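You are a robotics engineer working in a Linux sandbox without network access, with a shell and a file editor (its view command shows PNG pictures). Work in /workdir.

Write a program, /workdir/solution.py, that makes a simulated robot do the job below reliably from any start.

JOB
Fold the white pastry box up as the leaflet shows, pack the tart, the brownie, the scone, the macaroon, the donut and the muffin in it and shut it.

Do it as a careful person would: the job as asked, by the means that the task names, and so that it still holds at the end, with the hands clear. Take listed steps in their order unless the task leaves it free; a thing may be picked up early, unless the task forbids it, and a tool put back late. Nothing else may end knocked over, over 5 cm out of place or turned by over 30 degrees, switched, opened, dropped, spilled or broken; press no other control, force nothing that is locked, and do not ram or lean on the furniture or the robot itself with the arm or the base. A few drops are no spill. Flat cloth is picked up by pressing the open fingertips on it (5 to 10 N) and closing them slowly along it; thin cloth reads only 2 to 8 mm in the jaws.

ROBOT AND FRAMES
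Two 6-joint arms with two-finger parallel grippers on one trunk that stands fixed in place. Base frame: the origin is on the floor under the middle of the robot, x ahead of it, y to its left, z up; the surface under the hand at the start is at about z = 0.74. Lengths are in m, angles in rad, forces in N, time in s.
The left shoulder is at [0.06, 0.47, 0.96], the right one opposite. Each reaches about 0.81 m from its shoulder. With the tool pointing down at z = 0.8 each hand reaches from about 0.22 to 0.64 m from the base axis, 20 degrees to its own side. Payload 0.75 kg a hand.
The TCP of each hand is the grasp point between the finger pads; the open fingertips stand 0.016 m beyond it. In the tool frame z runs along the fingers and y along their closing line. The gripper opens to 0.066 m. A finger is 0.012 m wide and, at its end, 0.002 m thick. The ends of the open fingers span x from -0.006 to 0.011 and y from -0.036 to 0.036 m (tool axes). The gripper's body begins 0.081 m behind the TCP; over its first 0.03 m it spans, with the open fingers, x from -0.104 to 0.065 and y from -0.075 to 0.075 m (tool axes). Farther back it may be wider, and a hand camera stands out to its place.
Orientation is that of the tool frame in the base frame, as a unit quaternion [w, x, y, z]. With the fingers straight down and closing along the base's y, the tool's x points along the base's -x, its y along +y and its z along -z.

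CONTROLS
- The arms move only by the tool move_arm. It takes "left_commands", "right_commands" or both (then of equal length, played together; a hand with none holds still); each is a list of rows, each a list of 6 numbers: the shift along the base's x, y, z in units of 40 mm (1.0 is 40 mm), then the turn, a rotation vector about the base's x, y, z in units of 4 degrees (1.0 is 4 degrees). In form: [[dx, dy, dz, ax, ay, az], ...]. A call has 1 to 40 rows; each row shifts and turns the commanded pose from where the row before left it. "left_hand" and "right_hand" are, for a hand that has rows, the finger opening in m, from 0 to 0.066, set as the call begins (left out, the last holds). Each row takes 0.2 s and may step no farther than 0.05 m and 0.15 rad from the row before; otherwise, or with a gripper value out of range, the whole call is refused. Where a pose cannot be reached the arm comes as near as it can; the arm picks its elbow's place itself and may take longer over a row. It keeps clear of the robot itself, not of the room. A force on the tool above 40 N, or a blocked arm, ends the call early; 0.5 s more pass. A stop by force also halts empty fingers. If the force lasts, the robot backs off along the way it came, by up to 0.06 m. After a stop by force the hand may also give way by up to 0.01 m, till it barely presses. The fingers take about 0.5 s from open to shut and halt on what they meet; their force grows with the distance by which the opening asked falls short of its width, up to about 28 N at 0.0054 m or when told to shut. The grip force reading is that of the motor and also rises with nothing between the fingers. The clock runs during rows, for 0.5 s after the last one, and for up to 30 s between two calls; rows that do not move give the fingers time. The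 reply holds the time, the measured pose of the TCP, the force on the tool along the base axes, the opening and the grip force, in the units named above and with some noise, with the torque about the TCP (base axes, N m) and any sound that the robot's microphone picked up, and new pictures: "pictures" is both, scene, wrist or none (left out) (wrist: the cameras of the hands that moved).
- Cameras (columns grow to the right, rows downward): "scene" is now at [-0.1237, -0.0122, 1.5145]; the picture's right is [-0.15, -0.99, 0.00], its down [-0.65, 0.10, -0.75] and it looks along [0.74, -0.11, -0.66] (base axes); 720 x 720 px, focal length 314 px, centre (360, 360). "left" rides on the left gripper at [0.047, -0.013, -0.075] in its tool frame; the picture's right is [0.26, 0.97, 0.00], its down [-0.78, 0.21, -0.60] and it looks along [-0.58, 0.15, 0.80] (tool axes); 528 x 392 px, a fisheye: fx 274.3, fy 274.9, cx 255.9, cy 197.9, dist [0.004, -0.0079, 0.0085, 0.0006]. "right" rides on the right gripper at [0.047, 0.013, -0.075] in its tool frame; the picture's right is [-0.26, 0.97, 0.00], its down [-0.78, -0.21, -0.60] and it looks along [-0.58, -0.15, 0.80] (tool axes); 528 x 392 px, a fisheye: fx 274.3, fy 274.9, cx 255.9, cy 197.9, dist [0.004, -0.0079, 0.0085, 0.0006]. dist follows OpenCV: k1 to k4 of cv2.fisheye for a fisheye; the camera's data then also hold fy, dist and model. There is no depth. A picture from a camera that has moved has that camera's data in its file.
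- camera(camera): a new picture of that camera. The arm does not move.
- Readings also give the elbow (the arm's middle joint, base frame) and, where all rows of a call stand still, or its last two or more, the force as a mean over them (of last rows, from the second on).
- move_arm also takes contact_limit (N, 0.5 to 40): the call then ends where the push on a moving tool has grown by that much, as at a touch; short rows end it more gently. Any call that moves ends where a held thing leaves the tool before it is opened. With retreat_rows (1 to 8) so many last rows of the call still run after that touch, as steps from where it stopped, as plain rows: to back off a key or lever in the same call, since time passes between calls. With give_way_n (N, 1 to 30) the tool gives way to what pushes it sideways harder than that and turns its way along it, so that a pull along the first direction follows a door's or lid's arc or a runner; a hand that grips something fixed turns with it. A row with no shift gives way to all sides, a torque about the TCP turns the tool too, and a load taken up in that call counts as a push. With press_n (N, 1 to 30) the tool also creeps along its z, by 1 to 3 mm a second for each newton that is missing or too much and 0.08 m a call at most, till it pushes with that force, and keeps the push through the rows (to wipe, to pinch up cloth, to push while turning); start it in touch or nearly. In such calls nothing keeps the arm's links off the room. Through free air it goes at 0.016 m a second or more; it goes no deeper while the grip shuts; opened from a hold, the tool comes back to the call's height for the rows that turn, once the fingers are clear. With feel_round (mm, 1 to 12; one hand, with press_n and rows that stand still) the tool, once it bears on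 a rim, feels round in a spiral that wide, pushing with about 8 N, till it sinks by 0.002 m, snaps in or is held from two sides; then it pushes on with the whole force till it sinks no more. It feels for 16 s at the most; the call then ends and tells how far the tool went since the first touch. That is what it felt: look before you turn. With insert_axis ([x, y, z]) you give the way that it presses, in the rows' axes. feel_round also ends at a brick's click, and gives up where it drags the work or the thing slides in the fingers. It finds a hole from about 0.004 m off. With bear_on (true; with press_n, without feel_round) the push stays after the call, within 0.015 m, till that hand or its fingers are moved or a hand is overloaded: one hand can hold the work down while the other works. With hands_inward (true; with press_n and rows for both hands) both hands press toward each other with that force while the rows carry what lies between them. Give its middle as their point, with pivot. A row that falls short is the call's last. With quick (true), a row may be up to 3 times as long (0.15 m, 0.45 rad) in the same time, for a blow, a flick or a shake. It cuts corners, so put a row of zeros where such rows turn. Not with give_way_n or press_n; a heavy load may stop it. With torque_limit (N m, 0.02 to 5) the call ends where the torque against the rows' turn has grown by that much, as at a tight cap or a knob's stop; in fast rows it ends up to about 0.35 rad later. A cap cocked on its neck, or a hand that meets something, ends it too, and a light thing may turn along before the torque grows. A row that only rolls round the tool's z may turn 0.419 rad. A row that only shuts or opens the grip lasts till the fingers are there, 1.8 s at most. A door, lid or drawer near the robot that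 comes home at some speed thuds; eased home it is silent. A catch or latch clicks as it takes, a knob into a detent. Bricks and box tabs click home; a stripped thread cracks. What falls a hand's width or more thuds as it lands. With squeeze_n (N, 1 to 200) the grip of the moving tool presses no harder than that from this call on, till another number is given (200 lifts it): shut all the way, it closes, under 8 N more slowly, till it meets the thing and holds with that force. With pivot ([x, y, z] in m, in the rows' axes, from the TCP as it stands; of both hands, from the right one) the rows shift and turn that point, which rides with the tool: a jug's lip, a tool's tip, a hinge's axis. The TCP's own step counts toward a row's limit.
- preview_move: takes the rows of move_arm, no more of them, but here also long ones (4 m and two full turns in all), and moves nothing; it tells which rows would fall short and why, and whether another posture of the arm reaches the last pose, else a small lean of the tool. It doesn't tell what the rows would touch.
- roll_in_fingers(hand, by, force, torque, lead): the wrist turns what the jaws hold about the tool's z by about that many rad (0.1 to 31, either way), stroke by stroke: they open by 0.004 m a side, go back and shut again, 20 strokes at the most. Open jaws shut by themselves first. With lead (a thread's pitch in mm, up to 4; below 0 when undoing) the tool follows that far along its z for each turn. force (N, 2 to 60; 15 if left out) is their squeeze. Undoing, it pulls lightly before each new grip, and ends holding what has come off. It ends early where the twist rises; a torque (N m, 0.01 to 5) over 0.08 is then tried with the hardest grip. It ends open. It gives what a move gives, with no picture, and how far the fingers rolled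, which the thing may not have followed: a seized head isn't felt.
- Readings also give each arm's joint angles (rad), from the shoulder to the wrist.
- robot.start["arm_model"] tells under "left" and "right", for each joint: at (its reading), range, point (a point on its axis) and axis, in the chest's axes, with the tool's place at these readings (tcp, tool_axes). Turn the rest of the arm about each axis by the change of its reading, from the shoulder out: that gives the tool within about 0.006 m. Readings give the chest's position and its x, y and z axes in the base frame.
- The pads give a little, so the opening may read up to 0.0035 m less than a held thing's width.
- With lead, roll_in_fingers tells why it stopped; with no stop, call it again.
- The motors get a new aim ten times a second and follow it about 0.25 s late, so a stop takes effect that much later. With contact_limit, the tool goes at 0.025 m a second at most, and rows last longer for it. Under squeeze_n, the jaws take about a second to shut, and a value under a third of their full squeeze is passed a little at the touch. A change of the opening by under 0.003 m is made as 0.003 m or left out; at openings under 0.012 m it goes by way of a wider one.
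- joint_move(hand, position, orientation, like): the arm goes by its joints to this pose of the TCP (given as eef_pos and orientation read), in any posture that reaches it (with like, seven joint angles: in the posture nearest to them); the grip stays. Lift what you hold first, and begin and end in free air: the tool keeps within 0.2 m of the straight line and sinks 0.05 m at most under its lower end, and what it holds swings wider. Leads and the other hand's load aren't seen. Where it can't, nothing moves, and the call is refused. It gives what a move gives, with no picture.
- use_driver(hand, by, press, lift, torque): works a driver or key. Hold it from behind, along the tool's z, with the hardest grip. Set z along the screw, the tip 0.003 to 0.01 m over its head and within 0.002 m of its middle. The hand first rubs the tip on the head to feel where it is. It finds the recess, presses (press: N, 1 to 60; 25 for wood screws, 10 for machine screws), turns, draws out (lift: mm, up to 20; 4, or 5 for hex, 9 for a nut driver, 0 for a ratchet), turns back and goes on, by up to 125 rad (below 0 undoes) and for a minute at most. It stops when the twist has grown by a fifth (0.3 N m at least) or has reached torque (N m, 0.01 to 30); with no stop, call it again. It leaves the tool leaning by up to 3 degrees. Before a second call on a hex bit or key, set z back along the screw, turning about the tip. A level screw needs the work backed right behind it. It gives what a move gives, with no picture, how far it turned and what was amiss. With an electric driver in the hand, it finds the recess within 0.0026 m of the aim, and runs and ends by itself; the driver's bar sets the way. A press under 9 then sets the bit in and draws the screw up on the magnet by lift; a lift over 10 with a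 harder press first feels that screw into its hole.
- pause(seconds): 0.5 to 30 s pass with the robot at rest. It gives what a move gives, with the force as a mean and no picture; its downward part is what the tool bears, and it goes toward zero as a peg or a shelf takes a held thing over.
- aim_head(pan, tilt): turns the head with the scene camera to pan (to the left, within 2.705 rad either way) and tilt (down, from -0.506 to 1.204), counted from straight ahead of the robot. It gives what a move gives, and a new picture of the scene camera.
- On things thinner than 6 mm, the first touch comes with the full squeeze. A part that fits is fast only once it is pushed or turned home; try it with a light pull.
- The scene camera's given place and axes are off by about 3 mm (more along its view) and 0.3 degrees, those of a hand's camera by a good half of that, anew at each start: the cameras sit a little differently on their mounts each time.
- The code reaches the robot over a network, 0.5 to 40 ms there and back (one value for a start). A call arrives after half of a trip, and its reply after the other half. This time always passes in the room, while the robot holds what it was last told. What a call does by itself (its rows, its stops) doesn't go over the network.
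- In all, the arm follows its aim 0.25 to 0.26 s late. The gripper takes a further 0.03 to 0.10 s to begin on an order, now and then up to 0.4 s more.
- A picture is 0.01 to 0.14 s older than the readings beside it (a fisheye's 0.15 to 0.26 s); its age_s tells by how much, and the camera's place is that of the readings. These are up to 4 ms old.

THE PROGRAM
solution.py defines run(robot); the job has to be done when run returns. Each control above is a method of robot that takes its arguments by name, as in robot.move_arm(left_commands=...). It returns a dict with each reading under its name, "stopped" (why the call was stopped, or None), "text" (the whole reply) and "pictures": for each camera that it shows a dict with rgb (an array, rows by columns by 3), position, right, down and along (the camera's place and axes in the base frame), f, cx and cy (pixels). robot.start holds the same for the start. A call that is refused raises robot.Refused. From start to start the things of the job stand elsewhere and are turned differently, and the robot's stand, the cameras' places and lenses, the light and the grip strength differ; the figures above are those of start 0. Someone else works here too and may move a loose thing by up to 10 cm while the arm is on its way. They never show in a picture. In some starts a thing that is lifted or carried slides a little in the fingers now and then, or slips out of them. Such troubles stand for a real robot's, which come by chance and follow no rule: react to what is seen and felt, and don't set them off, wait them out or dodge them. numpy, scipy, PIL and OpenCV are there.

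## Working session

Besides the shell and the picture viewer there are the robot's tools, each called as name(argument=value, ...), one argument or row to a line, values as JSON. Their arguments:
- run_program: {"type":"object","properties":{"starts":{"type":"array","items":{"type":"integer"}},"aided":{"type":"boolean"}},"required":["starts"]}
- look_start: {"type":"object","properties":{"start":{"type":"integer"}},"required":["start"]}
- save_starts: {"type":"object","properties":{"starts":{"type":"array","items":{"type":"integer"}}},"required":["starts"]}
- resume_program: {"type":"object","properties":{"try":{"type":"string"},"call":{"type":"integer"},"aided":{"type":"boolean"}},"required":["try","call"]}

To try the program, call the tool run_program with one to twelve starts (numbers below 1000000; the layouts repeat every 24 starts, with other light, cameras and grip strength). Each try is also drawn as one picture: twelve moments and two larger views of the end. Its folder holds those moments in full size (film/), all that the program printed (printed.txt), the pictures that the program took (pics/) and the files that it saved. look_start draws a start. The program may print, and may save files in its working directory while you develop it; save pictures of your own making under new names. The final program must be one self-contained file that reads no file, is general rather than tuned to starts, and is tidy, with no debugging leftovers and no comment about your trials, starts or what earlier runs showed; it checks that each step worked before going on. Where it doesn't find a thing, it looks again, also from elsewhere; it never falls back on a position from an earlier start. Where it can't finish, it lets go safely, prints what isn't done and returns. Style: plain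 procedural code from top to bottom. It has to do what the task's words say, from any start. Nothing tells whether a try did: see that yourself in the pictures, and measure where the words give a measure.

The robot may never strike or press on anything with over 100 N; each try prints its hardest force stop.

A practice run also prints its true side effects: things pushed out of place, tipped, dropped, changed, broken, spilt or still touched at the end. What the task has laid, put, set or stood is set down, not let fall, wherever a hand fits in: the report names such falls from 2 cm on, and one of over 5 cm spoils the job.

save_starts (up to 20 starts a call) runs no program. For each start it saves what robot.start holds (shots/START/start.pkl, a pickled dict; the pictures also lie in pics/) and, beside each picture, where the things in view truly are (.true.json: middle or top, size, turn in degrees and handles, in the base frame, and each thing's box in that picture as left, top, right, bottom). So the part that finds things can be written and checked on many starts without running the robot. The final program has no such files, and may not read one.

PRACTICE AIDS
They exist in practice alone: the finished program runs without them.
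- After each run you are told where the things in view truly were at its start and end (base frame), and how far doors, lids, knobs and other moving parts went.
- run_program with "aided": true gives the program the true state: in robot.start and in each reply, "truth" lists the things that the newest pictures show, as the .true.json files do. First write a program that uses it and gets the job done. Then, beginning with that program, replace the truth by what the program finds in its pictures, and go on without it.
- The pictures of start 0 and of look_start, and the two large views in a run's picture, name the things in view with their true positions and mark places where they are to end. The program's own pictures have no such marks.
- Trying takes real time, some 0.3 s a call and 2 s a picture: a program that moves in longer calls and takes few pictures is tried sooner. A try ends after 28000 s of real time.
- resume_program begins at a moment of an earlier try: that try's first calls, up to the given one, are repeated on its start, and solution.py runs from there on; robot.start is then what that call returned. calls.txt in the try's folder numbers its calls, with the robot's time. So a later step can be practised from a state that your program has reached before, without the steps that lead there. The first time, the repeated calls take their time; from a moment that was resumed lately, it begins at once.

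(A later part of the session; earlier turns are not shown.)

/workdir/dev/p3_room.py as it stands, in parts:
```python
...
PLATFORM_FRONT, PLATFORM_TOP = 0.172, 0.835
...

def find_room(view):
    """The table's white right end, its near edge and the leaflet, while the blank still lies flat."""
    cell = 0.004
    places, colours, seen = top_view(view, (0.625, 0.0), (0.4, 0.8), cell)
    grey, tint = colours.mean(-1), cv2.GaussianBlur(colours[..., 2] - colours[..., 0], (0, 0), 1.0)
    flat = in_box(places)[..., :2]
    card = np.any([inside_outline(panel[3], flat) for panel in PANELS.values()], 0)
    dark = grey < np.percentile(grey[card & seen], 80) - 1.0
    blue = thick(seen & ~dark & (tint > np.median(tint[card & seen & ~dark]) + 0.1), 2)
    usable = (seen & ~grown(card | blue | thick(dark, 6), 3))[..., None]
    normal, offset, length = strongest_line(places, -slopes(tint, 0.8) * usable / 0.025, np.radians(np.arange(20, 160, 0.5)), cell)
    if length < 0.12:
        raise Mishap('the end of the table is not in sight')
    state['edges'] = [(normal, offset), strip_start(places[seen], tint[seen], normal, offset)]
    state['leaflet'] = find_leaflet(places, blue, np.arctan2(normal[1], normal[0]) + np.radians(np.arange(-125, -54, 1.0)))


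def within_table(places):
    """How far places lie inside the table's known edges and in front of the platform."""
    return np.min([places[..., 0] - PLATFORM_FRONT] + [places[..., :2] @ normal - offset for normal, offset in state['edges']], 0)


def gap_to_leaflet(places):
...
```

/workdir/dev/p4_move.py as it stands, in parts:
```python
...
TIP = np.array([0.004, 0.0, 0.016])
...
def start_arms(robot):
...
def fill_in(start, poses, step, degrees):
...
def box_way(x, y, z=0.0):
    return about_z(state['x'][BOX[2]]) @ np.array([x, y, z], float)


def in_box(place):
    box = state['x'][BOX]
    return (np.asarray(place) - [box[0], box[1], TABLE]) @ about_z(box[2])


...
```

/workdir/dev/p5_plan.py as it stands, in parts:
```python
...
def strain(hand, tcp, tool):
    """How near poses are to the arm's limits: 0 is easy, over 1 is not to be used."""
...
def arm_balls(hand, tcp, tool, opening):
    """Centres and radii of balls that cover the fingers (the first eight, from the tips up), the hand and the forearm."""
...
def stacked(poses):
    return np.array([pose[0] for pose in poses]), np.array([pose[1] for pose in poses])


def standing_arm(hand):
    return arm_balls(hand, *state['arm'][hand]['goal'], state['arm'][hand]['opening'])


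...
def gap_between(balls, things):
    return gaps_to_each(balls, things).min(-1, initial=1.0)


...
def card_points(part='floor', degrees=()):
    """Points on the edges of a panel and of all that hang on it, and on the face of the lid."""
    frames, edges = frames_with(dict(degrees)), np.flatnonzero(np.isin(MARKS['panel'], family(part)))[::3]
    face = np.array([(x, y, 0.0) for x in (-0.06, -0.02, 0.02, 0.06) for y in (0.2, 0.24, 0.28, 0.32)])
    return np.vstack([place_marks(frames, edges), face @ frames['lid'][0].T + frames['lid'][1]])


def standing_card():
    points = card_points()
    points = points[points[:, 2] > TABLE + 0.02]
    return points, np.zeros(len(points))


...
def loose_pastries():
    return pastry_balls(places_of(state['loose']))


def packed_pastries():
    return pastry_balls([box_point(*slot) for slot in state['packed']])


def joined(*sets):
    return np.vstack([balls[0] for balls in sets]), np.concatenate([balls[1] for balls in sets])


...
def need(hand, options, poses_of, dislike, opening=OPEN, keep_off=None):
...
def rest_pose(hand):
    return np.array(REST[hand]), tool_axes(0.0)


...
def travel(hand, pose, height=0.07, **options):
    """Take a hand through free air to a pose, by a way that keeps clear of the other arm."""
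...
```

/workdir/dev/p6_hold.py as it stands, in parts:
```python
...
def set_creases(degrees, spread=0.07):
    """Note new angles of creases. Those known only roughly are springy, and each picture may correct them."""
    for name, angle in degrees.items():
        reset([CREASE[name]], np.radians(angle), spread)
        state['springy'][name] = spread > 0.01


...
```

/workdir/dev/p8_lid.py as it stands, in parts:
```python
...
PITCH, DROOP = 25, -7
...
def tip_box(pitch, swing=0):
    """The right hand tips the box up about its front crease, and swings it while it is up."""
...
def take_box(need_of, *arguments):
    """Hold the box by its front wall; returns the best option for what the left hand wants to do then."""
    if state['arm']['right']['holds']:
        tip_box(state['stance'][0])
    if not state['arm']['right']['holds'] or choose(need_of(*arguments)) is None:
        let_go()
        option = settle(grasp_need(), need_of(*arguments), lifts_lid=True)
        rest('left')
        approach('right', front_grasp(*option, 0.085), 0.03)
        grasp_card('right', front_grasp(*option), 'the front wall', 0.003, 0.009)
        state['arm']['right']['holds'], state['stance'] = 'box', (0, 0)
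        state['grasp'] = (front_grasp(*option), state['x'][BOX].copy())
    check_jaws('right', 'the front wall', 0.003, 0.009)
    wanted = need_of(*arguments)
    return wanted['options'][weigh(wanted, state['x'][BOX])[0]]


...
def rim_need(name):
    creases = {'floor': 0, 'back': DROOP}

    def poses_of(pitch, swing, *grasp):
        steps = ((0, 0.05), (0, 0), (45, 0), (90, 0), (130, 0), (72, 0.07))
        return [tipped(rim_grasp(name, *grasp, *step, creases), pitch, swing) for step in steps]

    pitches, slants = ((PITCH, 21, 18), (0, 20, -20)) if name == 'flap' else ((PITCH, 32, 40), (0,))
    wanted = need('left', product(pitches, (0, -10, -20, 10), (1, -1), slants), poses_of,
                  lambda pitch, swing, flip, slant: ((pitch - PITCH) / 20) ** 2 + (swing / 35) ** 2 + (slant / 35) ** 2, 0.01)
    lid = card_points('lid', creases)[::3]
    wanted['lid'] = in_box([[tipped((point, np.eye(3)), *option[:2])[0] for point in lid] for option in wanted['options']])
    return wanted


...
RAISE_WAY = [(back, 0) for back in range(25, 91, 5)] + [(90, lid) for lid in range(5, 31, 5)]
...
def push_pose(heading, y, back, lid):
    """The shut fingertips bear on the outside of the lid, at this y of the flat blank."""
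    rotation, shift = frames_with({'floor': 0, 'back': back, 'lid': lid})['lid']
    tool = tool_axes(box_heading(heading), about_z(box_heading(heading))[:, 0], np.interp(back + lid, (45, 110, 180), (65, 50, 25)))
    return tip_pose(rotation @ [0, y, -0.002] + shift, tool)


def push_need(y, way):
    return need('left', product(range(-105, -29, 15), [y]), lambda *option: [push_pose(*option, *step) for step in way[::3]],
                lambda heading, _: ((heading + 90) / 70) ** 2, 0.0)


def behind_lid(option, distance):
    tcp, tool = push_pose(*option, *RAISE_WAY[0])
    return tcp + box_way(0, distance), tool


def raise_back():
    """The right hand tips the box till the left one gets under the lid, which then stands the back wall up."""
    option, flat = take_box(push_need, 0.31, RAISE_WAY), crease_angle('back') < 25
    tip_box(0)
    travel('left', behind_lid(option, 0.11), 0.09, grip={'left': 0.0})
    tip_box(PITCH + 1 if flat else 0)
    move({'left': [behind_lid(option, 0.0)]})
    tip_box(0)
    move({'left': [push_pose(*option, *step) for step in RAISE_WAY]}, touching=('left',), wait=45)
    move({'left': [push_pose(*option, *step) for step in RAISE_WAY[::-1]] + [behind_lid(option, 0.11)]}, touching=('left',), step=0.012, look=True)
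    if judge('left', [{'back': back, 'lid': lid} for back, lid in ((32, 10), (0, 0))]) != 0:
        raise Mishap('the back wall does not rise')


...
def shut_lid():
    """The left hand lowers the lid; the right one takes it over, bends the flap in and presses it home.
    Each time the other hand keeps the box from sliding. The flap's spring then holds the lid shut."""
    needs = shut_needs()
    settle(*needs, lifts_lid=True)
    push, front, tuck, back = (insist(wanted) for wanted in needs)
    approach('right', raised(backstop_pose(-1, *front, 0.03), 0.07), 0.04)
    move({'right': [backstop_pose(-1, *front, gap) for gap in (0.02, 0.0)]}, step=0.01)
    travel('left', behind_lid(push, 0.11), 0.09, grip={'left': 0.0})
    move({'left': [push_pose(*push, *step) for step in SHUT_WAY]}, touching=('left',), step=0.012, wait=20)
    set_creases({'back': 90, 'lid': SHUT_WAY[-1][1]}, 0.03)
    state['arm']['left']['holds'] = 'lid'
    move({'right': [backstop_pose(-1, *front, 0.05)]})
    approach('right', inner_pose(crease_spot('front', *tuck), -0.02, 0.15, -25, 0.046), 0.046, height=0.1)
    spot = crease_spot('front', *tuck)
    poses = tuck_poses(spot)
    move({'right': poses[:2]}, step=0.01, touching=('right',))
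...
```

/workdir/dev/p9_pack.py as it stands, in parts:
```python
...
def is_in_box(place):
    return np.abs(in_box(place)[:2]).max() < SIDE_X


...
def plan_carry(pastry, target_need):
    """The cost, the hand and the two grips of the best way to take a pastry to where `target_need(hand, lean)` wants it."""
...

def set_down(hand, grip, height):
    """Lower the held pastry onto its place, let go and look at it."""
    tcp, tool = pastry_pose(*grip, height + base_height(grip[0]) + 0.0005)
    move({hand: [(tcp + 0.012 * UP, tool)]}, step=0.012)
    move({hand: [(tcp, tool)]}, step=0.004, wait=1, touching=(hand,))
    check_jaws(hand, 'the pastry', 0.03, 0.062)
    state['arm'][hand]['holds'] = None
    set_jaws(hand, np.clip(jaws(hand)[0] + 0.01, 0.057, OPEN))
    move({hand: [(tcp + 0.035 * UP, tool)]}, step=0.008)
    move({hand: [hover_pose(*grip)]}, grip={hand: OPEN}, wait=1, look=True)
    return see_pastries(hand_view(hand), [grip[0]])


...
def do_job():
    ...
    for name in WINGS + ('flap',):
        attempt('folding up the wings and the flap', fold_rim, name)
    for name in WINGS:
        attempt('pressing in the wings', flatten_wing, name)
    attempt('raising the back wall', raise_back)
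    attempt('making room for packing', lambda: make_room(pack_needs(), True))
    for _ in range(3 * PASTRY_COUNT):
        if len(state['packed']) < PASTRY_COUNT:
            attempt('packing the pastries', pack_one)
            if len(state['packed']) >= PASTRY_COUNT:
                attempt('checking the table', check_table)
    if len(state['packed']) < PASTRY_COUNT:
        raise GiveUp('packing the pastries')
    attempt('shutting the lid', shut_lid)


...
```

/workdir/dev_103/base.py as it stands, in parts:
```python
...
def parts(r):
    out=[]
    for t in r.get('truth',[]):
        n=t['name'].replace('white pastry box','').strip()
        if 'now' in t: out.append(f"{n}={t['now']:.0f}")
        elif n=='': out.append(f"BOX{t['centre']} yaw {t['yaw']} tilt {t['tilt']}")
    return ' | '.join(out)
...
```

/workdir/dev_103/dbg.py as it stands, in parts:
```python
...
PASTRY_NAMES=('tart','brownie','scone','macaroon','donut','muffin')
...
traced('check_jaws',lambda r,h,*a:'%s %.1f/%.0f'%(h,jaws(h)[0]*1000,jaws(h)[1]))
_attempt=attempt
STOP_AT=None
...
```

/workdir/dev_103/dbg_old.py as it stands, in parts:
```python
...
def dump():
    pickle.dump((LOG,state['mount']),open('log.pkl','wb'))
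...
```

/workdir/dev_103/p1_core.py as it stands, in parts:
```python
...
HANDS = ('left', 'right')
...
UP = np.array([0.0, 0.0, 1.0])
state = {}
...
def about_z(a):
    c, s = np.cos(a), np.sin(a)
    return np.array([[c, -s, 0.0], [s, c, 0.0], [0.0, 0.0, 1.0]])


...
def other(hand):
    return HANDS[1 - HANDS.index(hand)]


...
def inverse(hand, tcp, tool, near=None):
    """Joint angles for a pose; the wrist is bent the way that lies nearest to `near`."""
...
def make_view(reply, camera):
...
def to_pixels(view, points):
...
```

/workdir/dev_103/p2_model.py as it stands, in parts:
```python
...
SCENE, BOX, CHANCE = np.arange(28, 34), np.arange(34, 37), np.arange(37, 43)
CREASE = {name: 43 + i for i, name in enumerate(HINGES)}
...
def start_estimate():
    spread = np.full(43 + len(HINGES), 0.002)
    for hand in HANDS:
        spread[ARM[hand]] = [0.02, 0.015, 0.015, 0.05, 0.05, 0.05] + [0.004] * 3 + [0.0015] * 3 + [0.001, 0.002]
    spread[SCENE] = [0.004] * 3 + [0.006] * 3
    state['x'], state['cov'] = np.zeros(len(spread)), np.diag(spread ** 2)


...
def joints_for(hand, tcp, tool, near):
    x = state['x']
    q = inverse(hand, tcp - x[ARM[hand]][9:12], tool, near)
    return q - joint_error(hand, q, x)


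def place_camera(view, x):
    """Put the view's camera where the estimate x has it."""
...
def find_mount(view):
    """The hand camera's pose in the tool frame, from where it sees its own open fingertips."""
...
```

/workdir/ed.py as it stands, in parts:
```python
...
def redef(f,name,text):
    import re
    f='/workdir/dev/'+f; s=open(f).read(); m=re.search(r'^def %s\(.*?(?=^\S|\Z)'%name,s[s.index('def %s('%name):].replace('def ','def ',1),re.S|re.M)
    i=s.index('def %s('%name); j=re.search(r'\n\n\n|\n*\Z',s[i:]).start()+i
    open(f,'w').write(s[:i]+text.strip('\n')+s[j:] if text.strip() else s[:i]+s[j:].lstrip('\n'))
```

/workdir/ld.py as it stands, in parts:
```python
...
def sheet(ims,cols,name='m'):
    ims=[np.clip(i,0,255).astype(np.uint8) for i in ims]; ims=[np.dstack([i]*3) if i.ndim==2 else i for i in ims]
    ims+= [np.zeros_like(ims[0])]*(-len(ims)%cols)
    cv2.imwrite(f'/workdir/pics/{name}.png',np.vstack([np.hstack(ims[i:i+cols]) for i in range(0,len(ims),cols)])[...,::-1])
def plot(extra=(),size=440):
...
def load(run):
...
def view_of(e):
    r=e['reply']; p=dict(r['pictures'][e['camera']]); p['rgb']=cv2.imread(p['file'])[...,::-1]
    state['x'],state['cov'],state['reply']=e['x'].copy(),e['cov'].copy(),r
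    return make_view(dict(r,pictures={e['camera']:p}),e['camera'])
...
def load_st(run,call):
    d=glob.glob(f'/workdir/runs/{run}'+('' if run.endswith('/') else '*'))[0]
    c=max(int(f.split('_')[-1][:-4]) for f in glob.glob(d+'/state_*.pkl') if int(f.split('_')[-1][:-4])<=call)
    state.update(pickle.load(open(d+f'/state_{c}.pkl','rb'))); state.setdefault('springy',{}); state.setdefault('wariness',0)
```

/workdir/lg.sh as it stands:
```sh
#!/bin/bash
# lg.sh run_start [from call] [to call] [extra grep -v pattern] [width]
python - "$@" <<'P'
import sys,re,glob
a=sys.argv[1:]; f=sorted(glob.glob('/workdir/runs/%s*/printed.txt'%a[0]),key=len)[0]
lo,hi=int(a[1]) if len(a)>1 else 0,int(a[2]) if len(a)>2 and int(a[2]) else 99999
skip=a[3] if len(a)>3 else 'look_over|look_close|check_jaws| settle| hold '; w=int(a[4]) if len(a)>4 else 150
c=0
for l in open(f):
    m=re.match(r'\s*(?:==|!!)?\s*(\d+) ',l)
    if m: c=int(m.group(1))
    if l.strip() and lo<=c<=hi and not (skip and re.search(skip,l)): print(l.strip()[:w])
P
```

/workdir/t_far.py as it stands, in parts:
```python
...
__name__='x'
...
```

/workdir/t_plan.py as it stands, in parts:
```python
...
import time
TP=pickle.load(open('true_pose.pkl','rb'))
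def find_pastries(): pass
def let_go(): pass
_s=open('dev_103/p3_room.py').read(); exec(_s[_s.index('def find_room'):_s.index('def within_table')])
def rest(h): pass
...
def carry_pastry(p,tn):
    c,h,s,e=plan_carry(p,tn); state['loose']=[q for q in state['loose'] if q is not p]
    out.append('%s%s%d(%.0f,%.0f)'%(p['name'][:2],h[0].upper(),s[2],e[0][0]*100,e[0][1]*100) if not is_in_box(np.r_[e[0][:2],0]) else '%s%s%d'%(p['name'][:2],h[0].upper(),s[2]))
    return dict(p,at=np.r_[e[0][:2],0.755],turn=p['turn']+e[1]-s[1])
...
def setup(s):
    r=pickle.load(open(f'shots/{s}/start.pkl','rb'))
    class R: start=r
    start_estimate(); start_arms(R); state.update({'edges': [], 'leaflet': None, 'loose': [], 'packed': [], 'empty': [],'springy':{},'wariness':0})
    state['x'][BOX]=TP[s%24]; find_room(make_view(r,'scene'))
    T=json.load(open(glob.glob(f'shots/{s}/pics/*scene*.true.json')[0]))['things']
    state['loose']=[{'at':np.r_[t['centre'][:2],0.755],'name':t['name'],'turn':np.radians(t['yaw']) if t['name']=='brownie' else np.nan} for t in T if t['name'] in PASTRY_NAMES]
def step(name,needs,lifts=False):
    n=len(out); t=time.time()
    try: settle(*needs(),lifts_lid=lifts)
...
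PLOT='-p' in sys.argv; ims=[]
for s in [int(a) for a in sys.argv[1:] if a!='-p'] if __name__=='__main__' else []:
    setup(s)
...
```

```bash
cd /workdir && sed -i 's|(swing / 35) \*\* 2 + (slant / 35) \*\* 2|(swing / 35) ** 2 + (slant / 20) ** 2|' dev/p8_lid.py && ./lg.sh 111_start32 652 830 'find_pastries|see_pastries' 170 | cut -c1-170
```

```text
653 peek cpu 2 T=87 s-=90 I=92 F=90 be-=97 fe+=90 fe-=90 be+=99 s+=90 box(298,99,2.9) err(-1.8,1.5,0.2)
== 653 t=1299 making room for the lid ()
663 look_over 240/248 box(295,98,1.6) err(-5.4,-1.0,-1.1)
674 look_over 190/197 box(294,99,1.2) err(-6.1,0.0,-1.5)
674 look_close right box(296,99,1.5) err(-4.1,-0.0,-1.2) s90.0/90.0
676 check_jaws right 5.4/29
680 look_over 297/317 box(306,-21,-11.7) err(-4.5,0.7,-0.5)
680 carry_box right ('front', 0.0, 1, 0) [  10.2 -118.2  -13.7] box(306,-21,-11.7) err(-4.5,0.7,-0.5)
680 move_box [305. -20. -12.]
681 peek cpu 3 T=87 I=92 F=90 s-=90 s+=90 be-=95 be+=98 box(306,-21,-11.7) err(-4.5,0.7,-0.5)
== 681 t=1362 folding up the wings and the flap ('wing-',)
681 settle [  0.   1. -20.]
683 look_over 321/342 box(306,-21,-11.7) err(-4.3,0.7,-0.5)
683 look_close right box(306,-21,-11.6) err(-3.8,0.5,-0.5) s90.0/90.0
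685 check_jaws right 5.4/29
685 check_jaws right 5.4/29
687 look_over 198/228 box(302,-17,-11.1) err(-9.5,1.8,0.9)
689 look_over 191/229 box(301,-17,-11.1) err(-11.0,2.0,0.9)
689 look_close left box(301,-17,-11.1) err(-11.0,2.0,0.9) s90.0/90.0
folding up the wings and the flap: the rim of the lid is not in the jaws
697 look_over 326/344 box(307,-22,-12.0) err(-4.1,0.6,-0.3)
698 settle [  0.   1. -20.]
701 look_over 323/343 box(307,-22,-12.0) err(-4.1,0.7,-0.4)
701 look_close right box(307,-22,-11.9) err(-4.5,0.7,-0.2) s90.0/90.0
703 check_jaws right 5.4/29
703 check_jaws right 5.4/29
705 look_over 200/234 box(303,-20,-11.3) err(-9.5,1.9,0.8)
707 look_over 189/228 box(302,-19,-11.1) err(-10.1,2.2,1.1)
707 look_close left box(302,-19,-11.1) err(-10.1,2.2,1.1) s90.0/90.0
folding up the wings and the flap: the rim of the lid is not in the jaws
715 look_over 326/351 box(308,-25,-12.1) err(-4.2,0.7,-0.2)
716 settle [  0.   1. -20.]
719 look_over 330/354 box(308,-25,-12.1) err(-3.9,0.9,-0.4)
719 look_close right box(307,-26,-12.0) err(-4.5,0.3,-0.3) s90.0/90.0
721 check_jaws right 5.4/29
721 check_jaws right 5.4/29
723 look_over 198/234 box(303,-24,-11.7) err(-8.8,2.0,0.7)
725 look_over 226/265 box(303,-25,-11.8) err(-9.1,1.6,0.7)
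725 look_close left box(303,-25,-11.8) err(-9.1,1.6,0.7) s90.0/90.0
727 check_jaws left 0.9/29
732 peek cpu 3 I=95 F=90 T=86 s-=90 s+=90 w-=52 L=-3 be-=95 box(303,-25,-11.8) err(-9.2,1.7,0.1) OFF w-:64/52
== 732 t=1452 folding up the wings and the flap ('wing+',)
732 check_jaws right 5.4/29
735 look_over 147/249 box(285,-23,-1.6) err(-7.6,0.6,0.3)
737 look_over 150/250 box(285,-24,-0.2) err(-8.0,2.0,1.6)
737 look_close left box(285,-24,-0.2) err(-8.0,2.0,1.6) s90.0/90.0
739 check_jaws left 0.9/29
745 peek cpu 3 I=94 F=90 T=86 s+=90 s-=90 fl=-9 be+=98 be-=95 B=-4 box(285,-24,-0.2) err(-8.7,4.1,4.7) OFF fl:0/-9
== 745 t=1488 folding up the wings and the flap ('flap',)
746 check_jaws right 5.4/29
748 look_over 96/252 box(297,-28,-3.3) err(3.6,-0.0,1.4) OFF fl:0/-9
750 look_over 99/256 box(298,-27,-3.0) err(5.5,0.5,1.9) OFF fl:0/-9
750 look_close left box(298,-27,-3.0) err(5.5,0.5,1.9) OFF fl:0/-9 s90.0/90.0
752 check_jaws left 1.0/29
758 peek cpu 2 I=94 F=90 T=86 s-=90 s+=90 fl=68 be-=95 be+=98 B=-6 box(298,-27,-3.0) err(2.8,-3.0,-0.8)
== 758 t=1516 pressing in the wings ('wing-',)
759 check_jaws right 5.4/29
762 look_over 142/176 box(306,-28,-13.0) err(-5.8,0.9,-1.0)
762 look_close left box(305,-28,-12.6) err(-6.2,1.0,-0.6) s90.0/90.0
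!! 774 ['stopped in row 2 (left hand): the force on the tool passed its limit at 50 N (the readings are from after the stop); the commanded']
pressing in the wings: stopped in row 2 (left hand): the force on the tool passed its limit at 50 N (the readings are from after the stop); the commanded pose is now the 
779 look_over 160/175 box(311,-29,-15.2) err(-6.1,0.6,-1.0) OFF w-:56/92
780 settle [  0.   1. -20.]
787 look_over 198/222 box(312,-29,-15.0) err(-5.4,0.9,-0.9)
787 look_close right box(312,-29,-14.4) err(-4.5,0.6,-0.3) s90.0/90.0
789 check_jaws right 5.4/29
789 check_jaws right 5.4/29
791 look_over 135/145 box(312,-31,-15.3) err(-5.0,0.8,-1.0) OFF w-:57/92
791 look_close left box(312,-31,-15.3) err(-5.0,0.8,-1.0) OFF w-:57/92 s90.0/90.0
806 judge 0 [167, 83] box(314,-32,-16.4) err(-5.4,1.0,-0.8) I=94 F=90 T=86 w-=99 s-=90 s+=90 fl=68 be-=95
807 peek cpu 2 I=94 F=90 T=86 w-=99 s-=90 s+=90 fl=68 be-=95 box(314,-32,-16.4) err(-5.4,1.0,-0.8)
== 807 t=1596 pressing in the wings ('wing+',)
807 check_jaws right 5.4/29
809 look_over 163/173 box(317,-32,-15.8) err(-3.0,0.8,-0.3)
809 look_close left box(318,-33,-16.3) err(-1.7,0.3,-0.9) s90.0/90.0
824 judge 0 [179, 53] box(314,-30,-14.0) err(-2.6,1.1,-0.2) I=94 F=90 T=86 w+=96 fe+=90 s-=90 s+=90 be+=98
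825 peek cpu 3 I=94 F=90 T=86 w+=96 fe+=90 s-=90 s+=90 be+=98 box(314,-30,-14.0) err(-2.7,1.0,-0.2)
== 825 t=1628 raising the back wall ()
825 check_jaws right 5.4/29
!! 826 ['the left forearm leant on something, up to 5 N']
!! 827 ['the left forearm leant on something, up to 5 N']
```

```bash
cd /workdir && cat > t_v.py <<'E'
exec(open('/workdir/ld.py').read())
E=load(sys.argv[1]); calls=[int(a) for a in sys.argv[2:]]; ims=[]
for e in E:
    if e['call'] in calls:
        r=e['reply']; v=view_of(e); nxt=[f for f in E if f['call']>e['call']+(e['camera']!='scene')]
        print(e['call'],e['camera'],parts(r),'pitch',[t for t in r['truth'] if t['name']=='white pastry box'][:1] and '', 'est P%.0f B%.0f L%.0f'%tuple(np.degrees(nxt[0]['x'][CREASE[n]]) for n in ('floor','back','lid')) if nxt else '')
        im=v['rgb'].astype(np.uint8).copy()
        if nxt:
            state['x']=nxt[0]['x'].copy(); place_camera(v,state['x'])
            for p in to_pixels(v,card_points()): cv2.circle(im,tuple(int(c) for c in p),1,(255,0,0),-1)
        ims.append(cv2.resize(im[330:680,130:600] if e['camera']=='scene' else im,(528,392),interpolation=cv2.INTER_CUBIC))
sheet(ims,2)
E
python t_v.py 111_start32 688 689 724 725 747 748
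```

```text
688 left I=93 F=90 T=87 s-=90 s+=90 L=-3 be+=98 pitch  est P0 B0 L0
689 scene I=93 F=90 T=87 s-=90 s+=90 L=-3 be+=98 pitch  est P0 B0 L0
724 left I=94 F=90 T=86 s-=90 s+=90 L=-3 be-=95 pitch  est P27 B-6 L0
725 scene I=94 F=90 T=86 s-=90 s+=90 L=-3 be-=95 pitch  est P27 B-6 L0
748 scene I=94 F=90 T=86 s+=90 s-=90 fl=-9 be+=98 be-=95 B=-4 pitch  est P24 B-9 L0
```

View /workdir/pics/m.png

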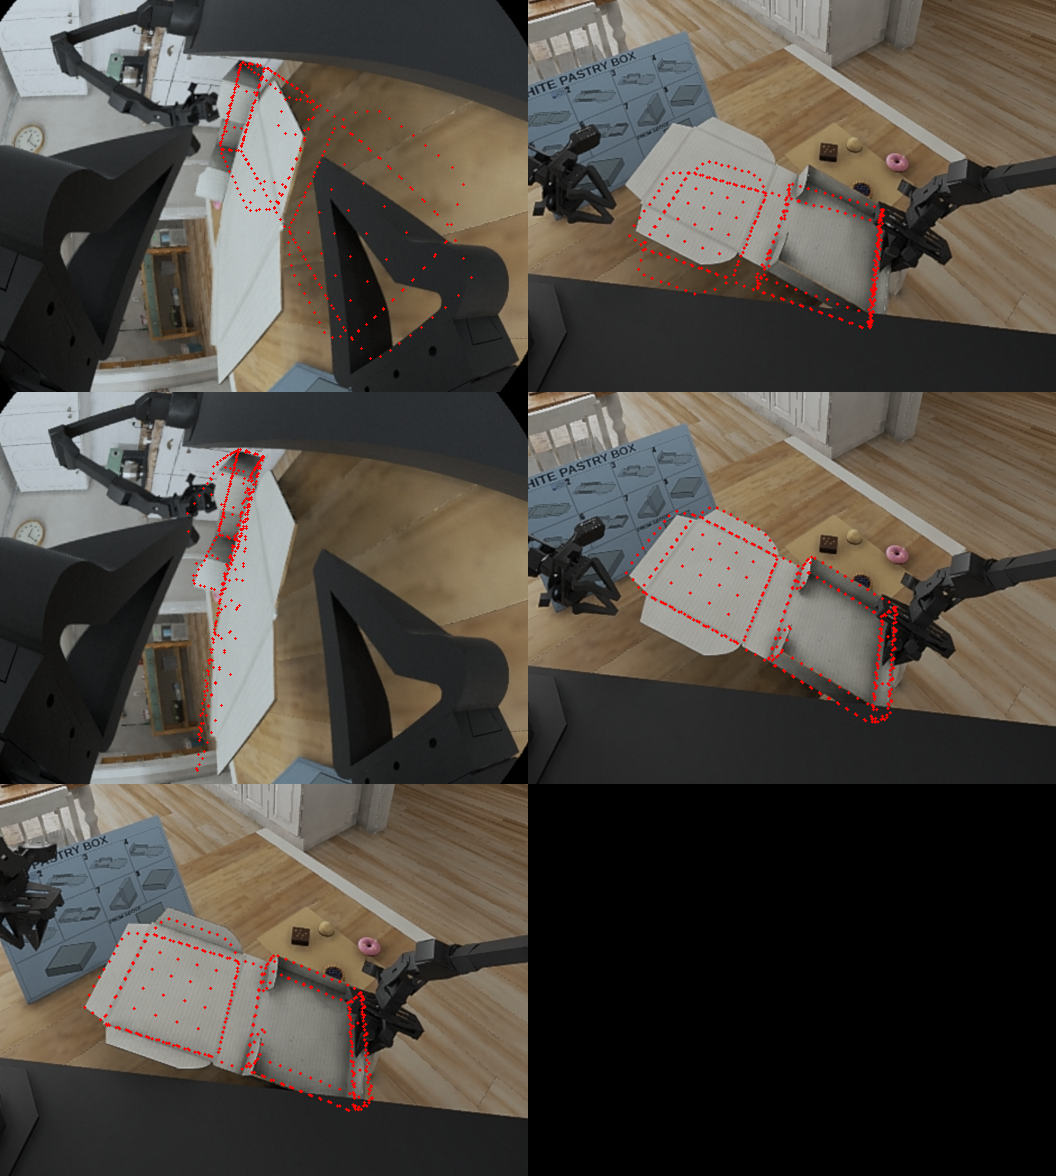

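```bash
cd /workdir && cat > t_dry.py <<'E'
# kinematic dry run of the whole job: python t_dry.py layout[:seed] ...
exec(open('/workdir/ld.py').read())
import time,traceback,os
TP=pickle.load(open('true_pose.pkl','rb'))
_s=open('dev_103/p3_room.py').read(); exec(_s[_s.index('def find_room'):_s.index('def within_table')])
out=[]; worst={}
def who():
    names=[f.name for f in traceback.extract_stack()[:-2] if f.name not in('<module>','<lambda>','attempt','_attempt','do_job','move','dry','pin','g')]
    return '/'.join(names[-2:]) if names[-1] not in('travel','approach','rest') else '/'.join(names[-3:])
def note(kind,value):
    k=(kind,who()); worst[k]=min(worst.get(k,9),value)
def move(paths,grip=None,push=None,step=0.022,degrees=5.0,touching=(),wait=0,look=False,**o):
    poses={h:fill_in(state['arm'][h]['goal'],p,step,degrees) for h,p in paths.items()}
    for h,v in (grip or {}).items(): state['arm'][h]['opening']=v
    for h,p in poses.items():
        a=state['arm'][h]; tcp,tool=stacked(p); c,r=balls=arm_balls(h,tcp,tool,a['opening'])
        g=(gap_to_leaflet(c)-r).min()
        if g<0.006: note('LEAF',g)
        g=(np.linalg.norm(np.maximum(c[...,[0,2]]-[PLATFORM_FRONT,PLATFORM_TOP],0),axis=-1)-r).min()
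        if g<0.006: note('PLAT',g)
        g=gap_between(balls,standing_arm(other(h))).min()
        if g<0.004 and len(paths)<2: note('ARM',g)
        if 'pastry' not in who() and 'set_down' not in who():
            g=gap_between(balls,joined(loose_pastries(),packed_pastries())).min()
            if g<0.0: note('PAST',g)
        if who().split('/')[-1] in('travel',):
            g=gap_between((c[:-3],r),standing_card()).min(initial=1)
            if g<-0.004: note('CARD',g)
        s=strain(h,tcp,tool).max()
        if s>1.12: note('STRAIN',-s/100)
        for pose in p[::3]+p[-1:]: a['q']=joints_for(h,*pose,a['q'])
        a['goal']=p[-1]; a['push']=(push or {}).get(h,np.zeros(6))
def shift_aim(h,shifts,**o): state['arm'][h]['opening']=o.get(h+'_hand',state['arm'][h]['opening'])
def fix_aim(h): state['arm'][h]['exact']=True
def jaws(h): return (0.045 if state['arm'][h]['holds']=='pastry' else max(state['arm'][h]['opening'],0.002)),5
def check_jaws(*a): pass
def look_over(*a): pass
def look_close(h): pass
def hand_view(h): pass
def count_packed(): pass
def check_table(): pass
def bear_down(h,pose,push): move({h:[pose]},push={h:push})
def judge(h,c): set_creases(c[0]); return 0
def see_pastries(v,m,*a):
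    p=state.get('last')
    return [{'at':np.r_[np.array(m[0][:2])+rng.normal(0,0.001,2),0.755],'turn':p['turn'] if p else np.nan,'score':1,'name':p['name']}]
def find_pastries():
    for h in HANDS: rest(h)
_carry=carry_pastry
def carry_pastry(p,tn):
    state['last']=p; c,h,s,e=plan_carry(p,tn); r=_carry(p,tn); r['turn']=p['turn']+e[1]-s[1]; r['at'][:2]+=rng.normal(0,0.003,2)
    out.append(p['name'][:2]+h[0].upper()+('' if is_in_box(r['at']) else '(%.0f,%.0f)'%tuple(r['at'][:2]*100))); return r
_pinch=pinch_up
def pinch_up(spot,touch,sq):
    _pinch(spot,touch,sq); state['x'][BOX]+=np.r_[spot['inward'][:2]*rng.uniform(0.004,0.011),rng.normal(0,0.012)]
    return 34 if rng.random()<0.35 else 0
def press_tabs_home(*a): state['clicks']+=2
_move_box=move_box
def move_box(t):
    b=state['x'][BOX].copy(); _move_box(t)
    if np.abs(b-state['x'][BOX]).max()>0:
        state['x'][BOX]+=rng.normal(0,[0.002,0.003,0.008]); out.append('[%.0f,%.0f,%.0f]'%tuple(state['x'][BOX]*[1000,1000,57.3]))
def survey():
    for h in HANDS: state['arm'][h]['goal']=rest_pose(h); state['arm'][h]['q']=inverse(h,*rest_pose(h))
_attempt=attempt
def print(*a,**k): out.append('!! '+' '.join(map(str,a)))
def attempt(what,step,*a):
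    t=time.process_time(); n=len(out)
    pickle.dump({k:v for k,v in state.items() if k not in('robot','reply')},open('/tmp/dry_%s_%s.pkl'%(NAME,step.__name__.strip('<>')+(what.split()[-2]+what.split()[-1] if 'room' in what else ''.join(a).replace(' ',''))),'wb'))
    r=_attempt(what,step,*a); t=time.process_time()-t
    if len(out)>n and 'packing the' not in what: out.insert(n,'<'+(what.split('for ')[-1].replace('the ','').replace(' wall','') if 'room' in what else step.__name__+' '+''.join(a))+':')
    if t>40: out.append('%.0fs'%t)
    if PLOT and 'room' in what: ims.append(plot(size=300))
    return r
def dry(s,seed):
    global rng; rng=np.random.default_rng(seed*100+s)
    r=pickle.load(open(f'shots/{s}/start.pkl','rb'))
    class R: start=r; Refused=ZeroDivisionError
    state.clear(); start_estimate(); start_arms(R); state.update({'edges': [], 'leaflet': None, 'loose': [], 'packed': [], 'empty': [],'springy':{},'wariness':0})
    state['mount']={h:find_mount(make_view(r,h)) for h in HANDS}
    state['x'][BOX]=TP[s]; find_room(make_view(r,'scene'))
    if s in(2,8,15,23): state['edges']=[(about_z(np.radians(a))[:2,0],o) for a,o in((135,-0.645),(45,0.153))]
    elif len(state['edges'])<2: state['edges']=state['edges'][:1]+[(np.array([1.0,0]),0.226 if s in(4,9) else 0.25)]
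    state['leaflet']['at']+=rng.normal(0,0.003,2)
    T=json.load(open(glob.glob(f'shots/{s}/pics/*scene*.true.json')[0]))['things']
    state['loose']=[{'at':np.r_[t['centre'][:2],0.755],'name':t['name'],'turn':np.radians(t['yaw']) if t['name']=='brownie' else np.nan} for t in T if t['name'] in PASTRY_NAMES]
    if PLOT: ims.append(plot(size=300))
    try: do_job(); out.append('DONE')
    except GiveUp as g: out.append('GAVE UP')
    let_go()
    for h in HANDS: rest(h)
PLOT='-p' in sys.argv; ims=[]
if __name__=='__main__':
    for NAME in [a for a in sys.argv[1:] if a!='-p']:
        s,seed=(list(map(int,NAME.split(':')))+[0])[:2]; out.clear(); worst.clear(); t=time.time()
        try: dry(s,seed)
        except Exception: out.append('CRASH '+traceback.format_exc()[-600:])
        sys.stdout.write('%s (%.0fs) %s\n   %s\n'%(NAME,time.time()-t,' '.join(out),'; '.join('%s %s %.0f'%(*k,v*(1000 if k[0]!='STRAIN' else -10000)) for k,v in worst.items()))); sys.stdout.flush()
    if PLOT: sheet(ims,4)
E
(OMP_NUM_THREADS=1 timeout 550 python t_dry.py 0 8 > o1.txt 2>&1 &  OMP_NUM_THREADS=1 timeout 550 python t_dry.py 2 > o2.txt 2>&1; wait); cat o1.txt o2.txt
```

```text
0 (38s) <other side: [390,258,-2] <fold_side side+: !! folding up the other side wall: the side wall stays on the table [343,259,1] <fold_ear back ear-: [446,205,-11] <fold_ear front ear+: [381,276,-12] <front: [344,116,-2] <lid: [418,82,2] <packing: [341,39,-3] scR muR maR doR brR taR DONE
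   
8 (119s) <a side: scR(47,-20) muL(55,5) [304,142,31] <fold_side side+: [292,121,30] <other side: taR(50,-11) brR(63,-18) muR(57,-26) [407,117,28] 95s <fold_ear front ear-: [370,99,19] <fold_ear front ear+: [329,79,48] <squeeze_ear back ear-: [394,101,24] <front: [379,101,24] <lid: [405,22,14] <packing: [356,38,-8] taR scR maR doR brR muR DONE
   STRAIN carry_pastry/carry_pastry/travel 137; STRAIN carry_pastry/carry_pastry 128; LEAF raise_back/travel 6; LEAF raise_back 4; LEAF shut_lid/travel -51; LEAF shut_lid -43
2 (39s) <a side: doR(61,-22) muL(48,-3) [356,200,37] <other side: scR(28,0) muR(61,-14) [382,122,28] <fold_side side+: [391,123,48] [395,116,33] <fold_ear back ear-: [420,140,43] <fold_ear front ear-: [385,141,33] <fold_ear front ear+: [366,122,48] <squeeze_ear back ear-: [405,120,33] <front: [378,115,27] <lid: brR(37,-9) [517,16,38] <packing: taR(54,-26) brR(26,9) [441,-36,3] scL maR muR brR taR doR DONE
   STRAIN fold_rim 117; PLAT raise_back/travel -20; STRAIN raise_back/travel 138; PLAT raise_back -20; STRAIN raise_back 138; LEAF shut_lid/travel -24; LEAF shut_lid -19
```

```bash
cd /workdir && python - <<'E'
from ed import *
redef('p8_lid.py','push_need','''def push_need(y, way):
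    return need('left', product(range(-105, -14, 15), [y]),
                lambda *option: [behind_lid(option)] + [push_pose(*option, *step) for step in way[::3]],
                lambda heading, _: ((heading + 90) / 70) ** 2, 0.0)
''')
redef('p8_lid.py','behind_lid','''def behind_lid(option):
    """The pose from which the fingertips go in under the lid."""
    tcp, tool = push_pose(*option, *RAISE_WAY[0])
    end = in_box(card_points('lid', {'floor': 0, 'flap': 65}))[:, 1].max()
    return tcp + box_way(0, end + 0.02 - in_box(tcp + tool @ TIP)[1]), tool
''')
s=open('dev/p8_lid.py').read()
s=s.replace("""    travel('left', behind_lid(option, 0.11), 0.09, grip={'left': 0.0})
    tip_box(PITCH + 1 if flat else 0)
    move({'left': [behind_lid(option, 0.0)]})
""","""    behind = behind_lid(option)
    travel('left', behind, 0.09, grip={'left': 0.0})
    tip_box(PITCH + 1 if flat else 0)
    move({'left': [push_pose(*option, *RAISE_WAY[0])]})
""").replace("+ [behind_lid(option, 0.11)]}","+ [behind]}").replace("behind_lid(push, 0.11)","behind_lid(push)")
open('dev/p8_lid.py','w').write(s)
s=open('t_dry.py').read()
s=s.replace("return 34 if rng.random()<0.35 else 0","return 34 if rng.random()<0.35 else 0").replace("def press_tabs_home","def look_over(*a): pass\ndef press_tabs_home")
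open('t_dry.py','w').write(s)
E
./mke.sh e0.py; cp -r dev dev_111
(OMP_NUM_THREADS=1 nohup python t_dry.py 2 8 15 23 2:1 8:1 15:1 23:1 2:2 8:2 15:2 23:2 > o1.txt 2>&1 &) ; (OMP_NUM_THREADS=1 nohup python t_dry.py 0 1 3 4 5 6 7 9 10 11 12 13 14 16 17 18 19 20 21 22 > o2.txt 2>&1 &) ; sleep 240; cat o1.txt o2.txt
```

```text
2 (41s) <a side: doR(61,-22) muL(48,-3) [356,200,37] <other side: scR(28,0) muR(61,-14) [382,122,28] <fold_side side+: [391,123,48] [395,116,33] <fold_ear back ear-: [420,140,43] <fold_ear front ear-: [385,141,33] <fold_ear front ear+: [366,122,48] <squeeze_ear back ear-: [405,120,33] <front: [378,115,27] <lid: brR(37,-9) [517,16,38] <raise_back : [459,81,28] <packing: taR(54,-27) brR(62,-5) [430,-43,13] scR maR muR taR doR !! packing the pastries: no hand can take a pastry to the box !! packing the pastries: no hand can take a pastry to the box !! packing the pastries: no hand can take a pastry to the box !! packing the pastries: no hand can take a pastry to the box GAVE UP
   STRAIN fold_rim 117; STRAIN raise_back/travel 115; STRAIN raise_back 115; STRAIN carry_pastry/set_down 117
8 (123s) <a side: scR(47,-20) muL(55,5) [304,142,31] <fold_side side+: [292,121,30] <other side: taR(50,-11) brR(63,-18) muR(57,-26) [407,117,28] 94s <fold_ear front ear-: [370,99,19] <fold_ear front ear+: [329,79,48] <squeeze_ear back ear-: [394,101,24] <front: [379,101,24] <lid: maR(63,-7) [422,21,14] <packing: taR(57,-13) [417,-21,-3] scR taR maR doR brR muR DONE
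   STRAIN carry_pastry/carry_pastry/travel 137; STRAIN carry_pastry/carry_pastry 128; STRAIN carry_pastry/set_down 127
0 (40s) <other side: [390,258,-2] <fold_side side+: !! folding up the other side wall: the side wall stays on the table [343,259,1] <fold_ear back ear-: [446,205,-11] <fold_ear front ear+: [381,276,-12] <front: [344,116,-2] <lid: [418,82,2] <packing: [341,39,-3] scR muR maR doR brR taR DONE
   
1 (37s) <a side: [481,156,-1] <fold_side side-: [492,138,-1] <other side: [393,259,-1] <front: [405,106,27] <lid: [429,66,3] <packing: [356,38,-13] scR doR brR maR muR taR DONE
   
3 (42s) <a side: [493,198,-14] <other side: [391,270,-7] <front: [367,143,23] <lid: [380,65,-7] <packing: doR(37,-26) [345,37,-2] maR muR doR brR scR taR DONE
   PLAT fold_ear/grasp_card 5
4 (43s) <other side: [389,261,-7] <fold_ear back ear-: [438,199,-12] <fold_ear front ear+: [377,283,-12] <front: [332,83,8] <lid: [416,-1,-7] <packing: [394,-22,-12] scR doR brR taR maR muR DONE
   
5 (36s) <a side: [467,181,-3] <other side: [394,265,-2] <front: [354,122,13] <lid: [391,41,-7] <packing: [339,39,-7] scR maR muR taR doR brR DONE
   
6 (39s) <other side: [393,262,-7] <front: [378,98,28] <lid: [431,35,-8] <packing: taR(31,-24) [357,-0,-2] scR brR taR doR muR maR DONE
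   PLAT fold_ear/grasp_card 4
```

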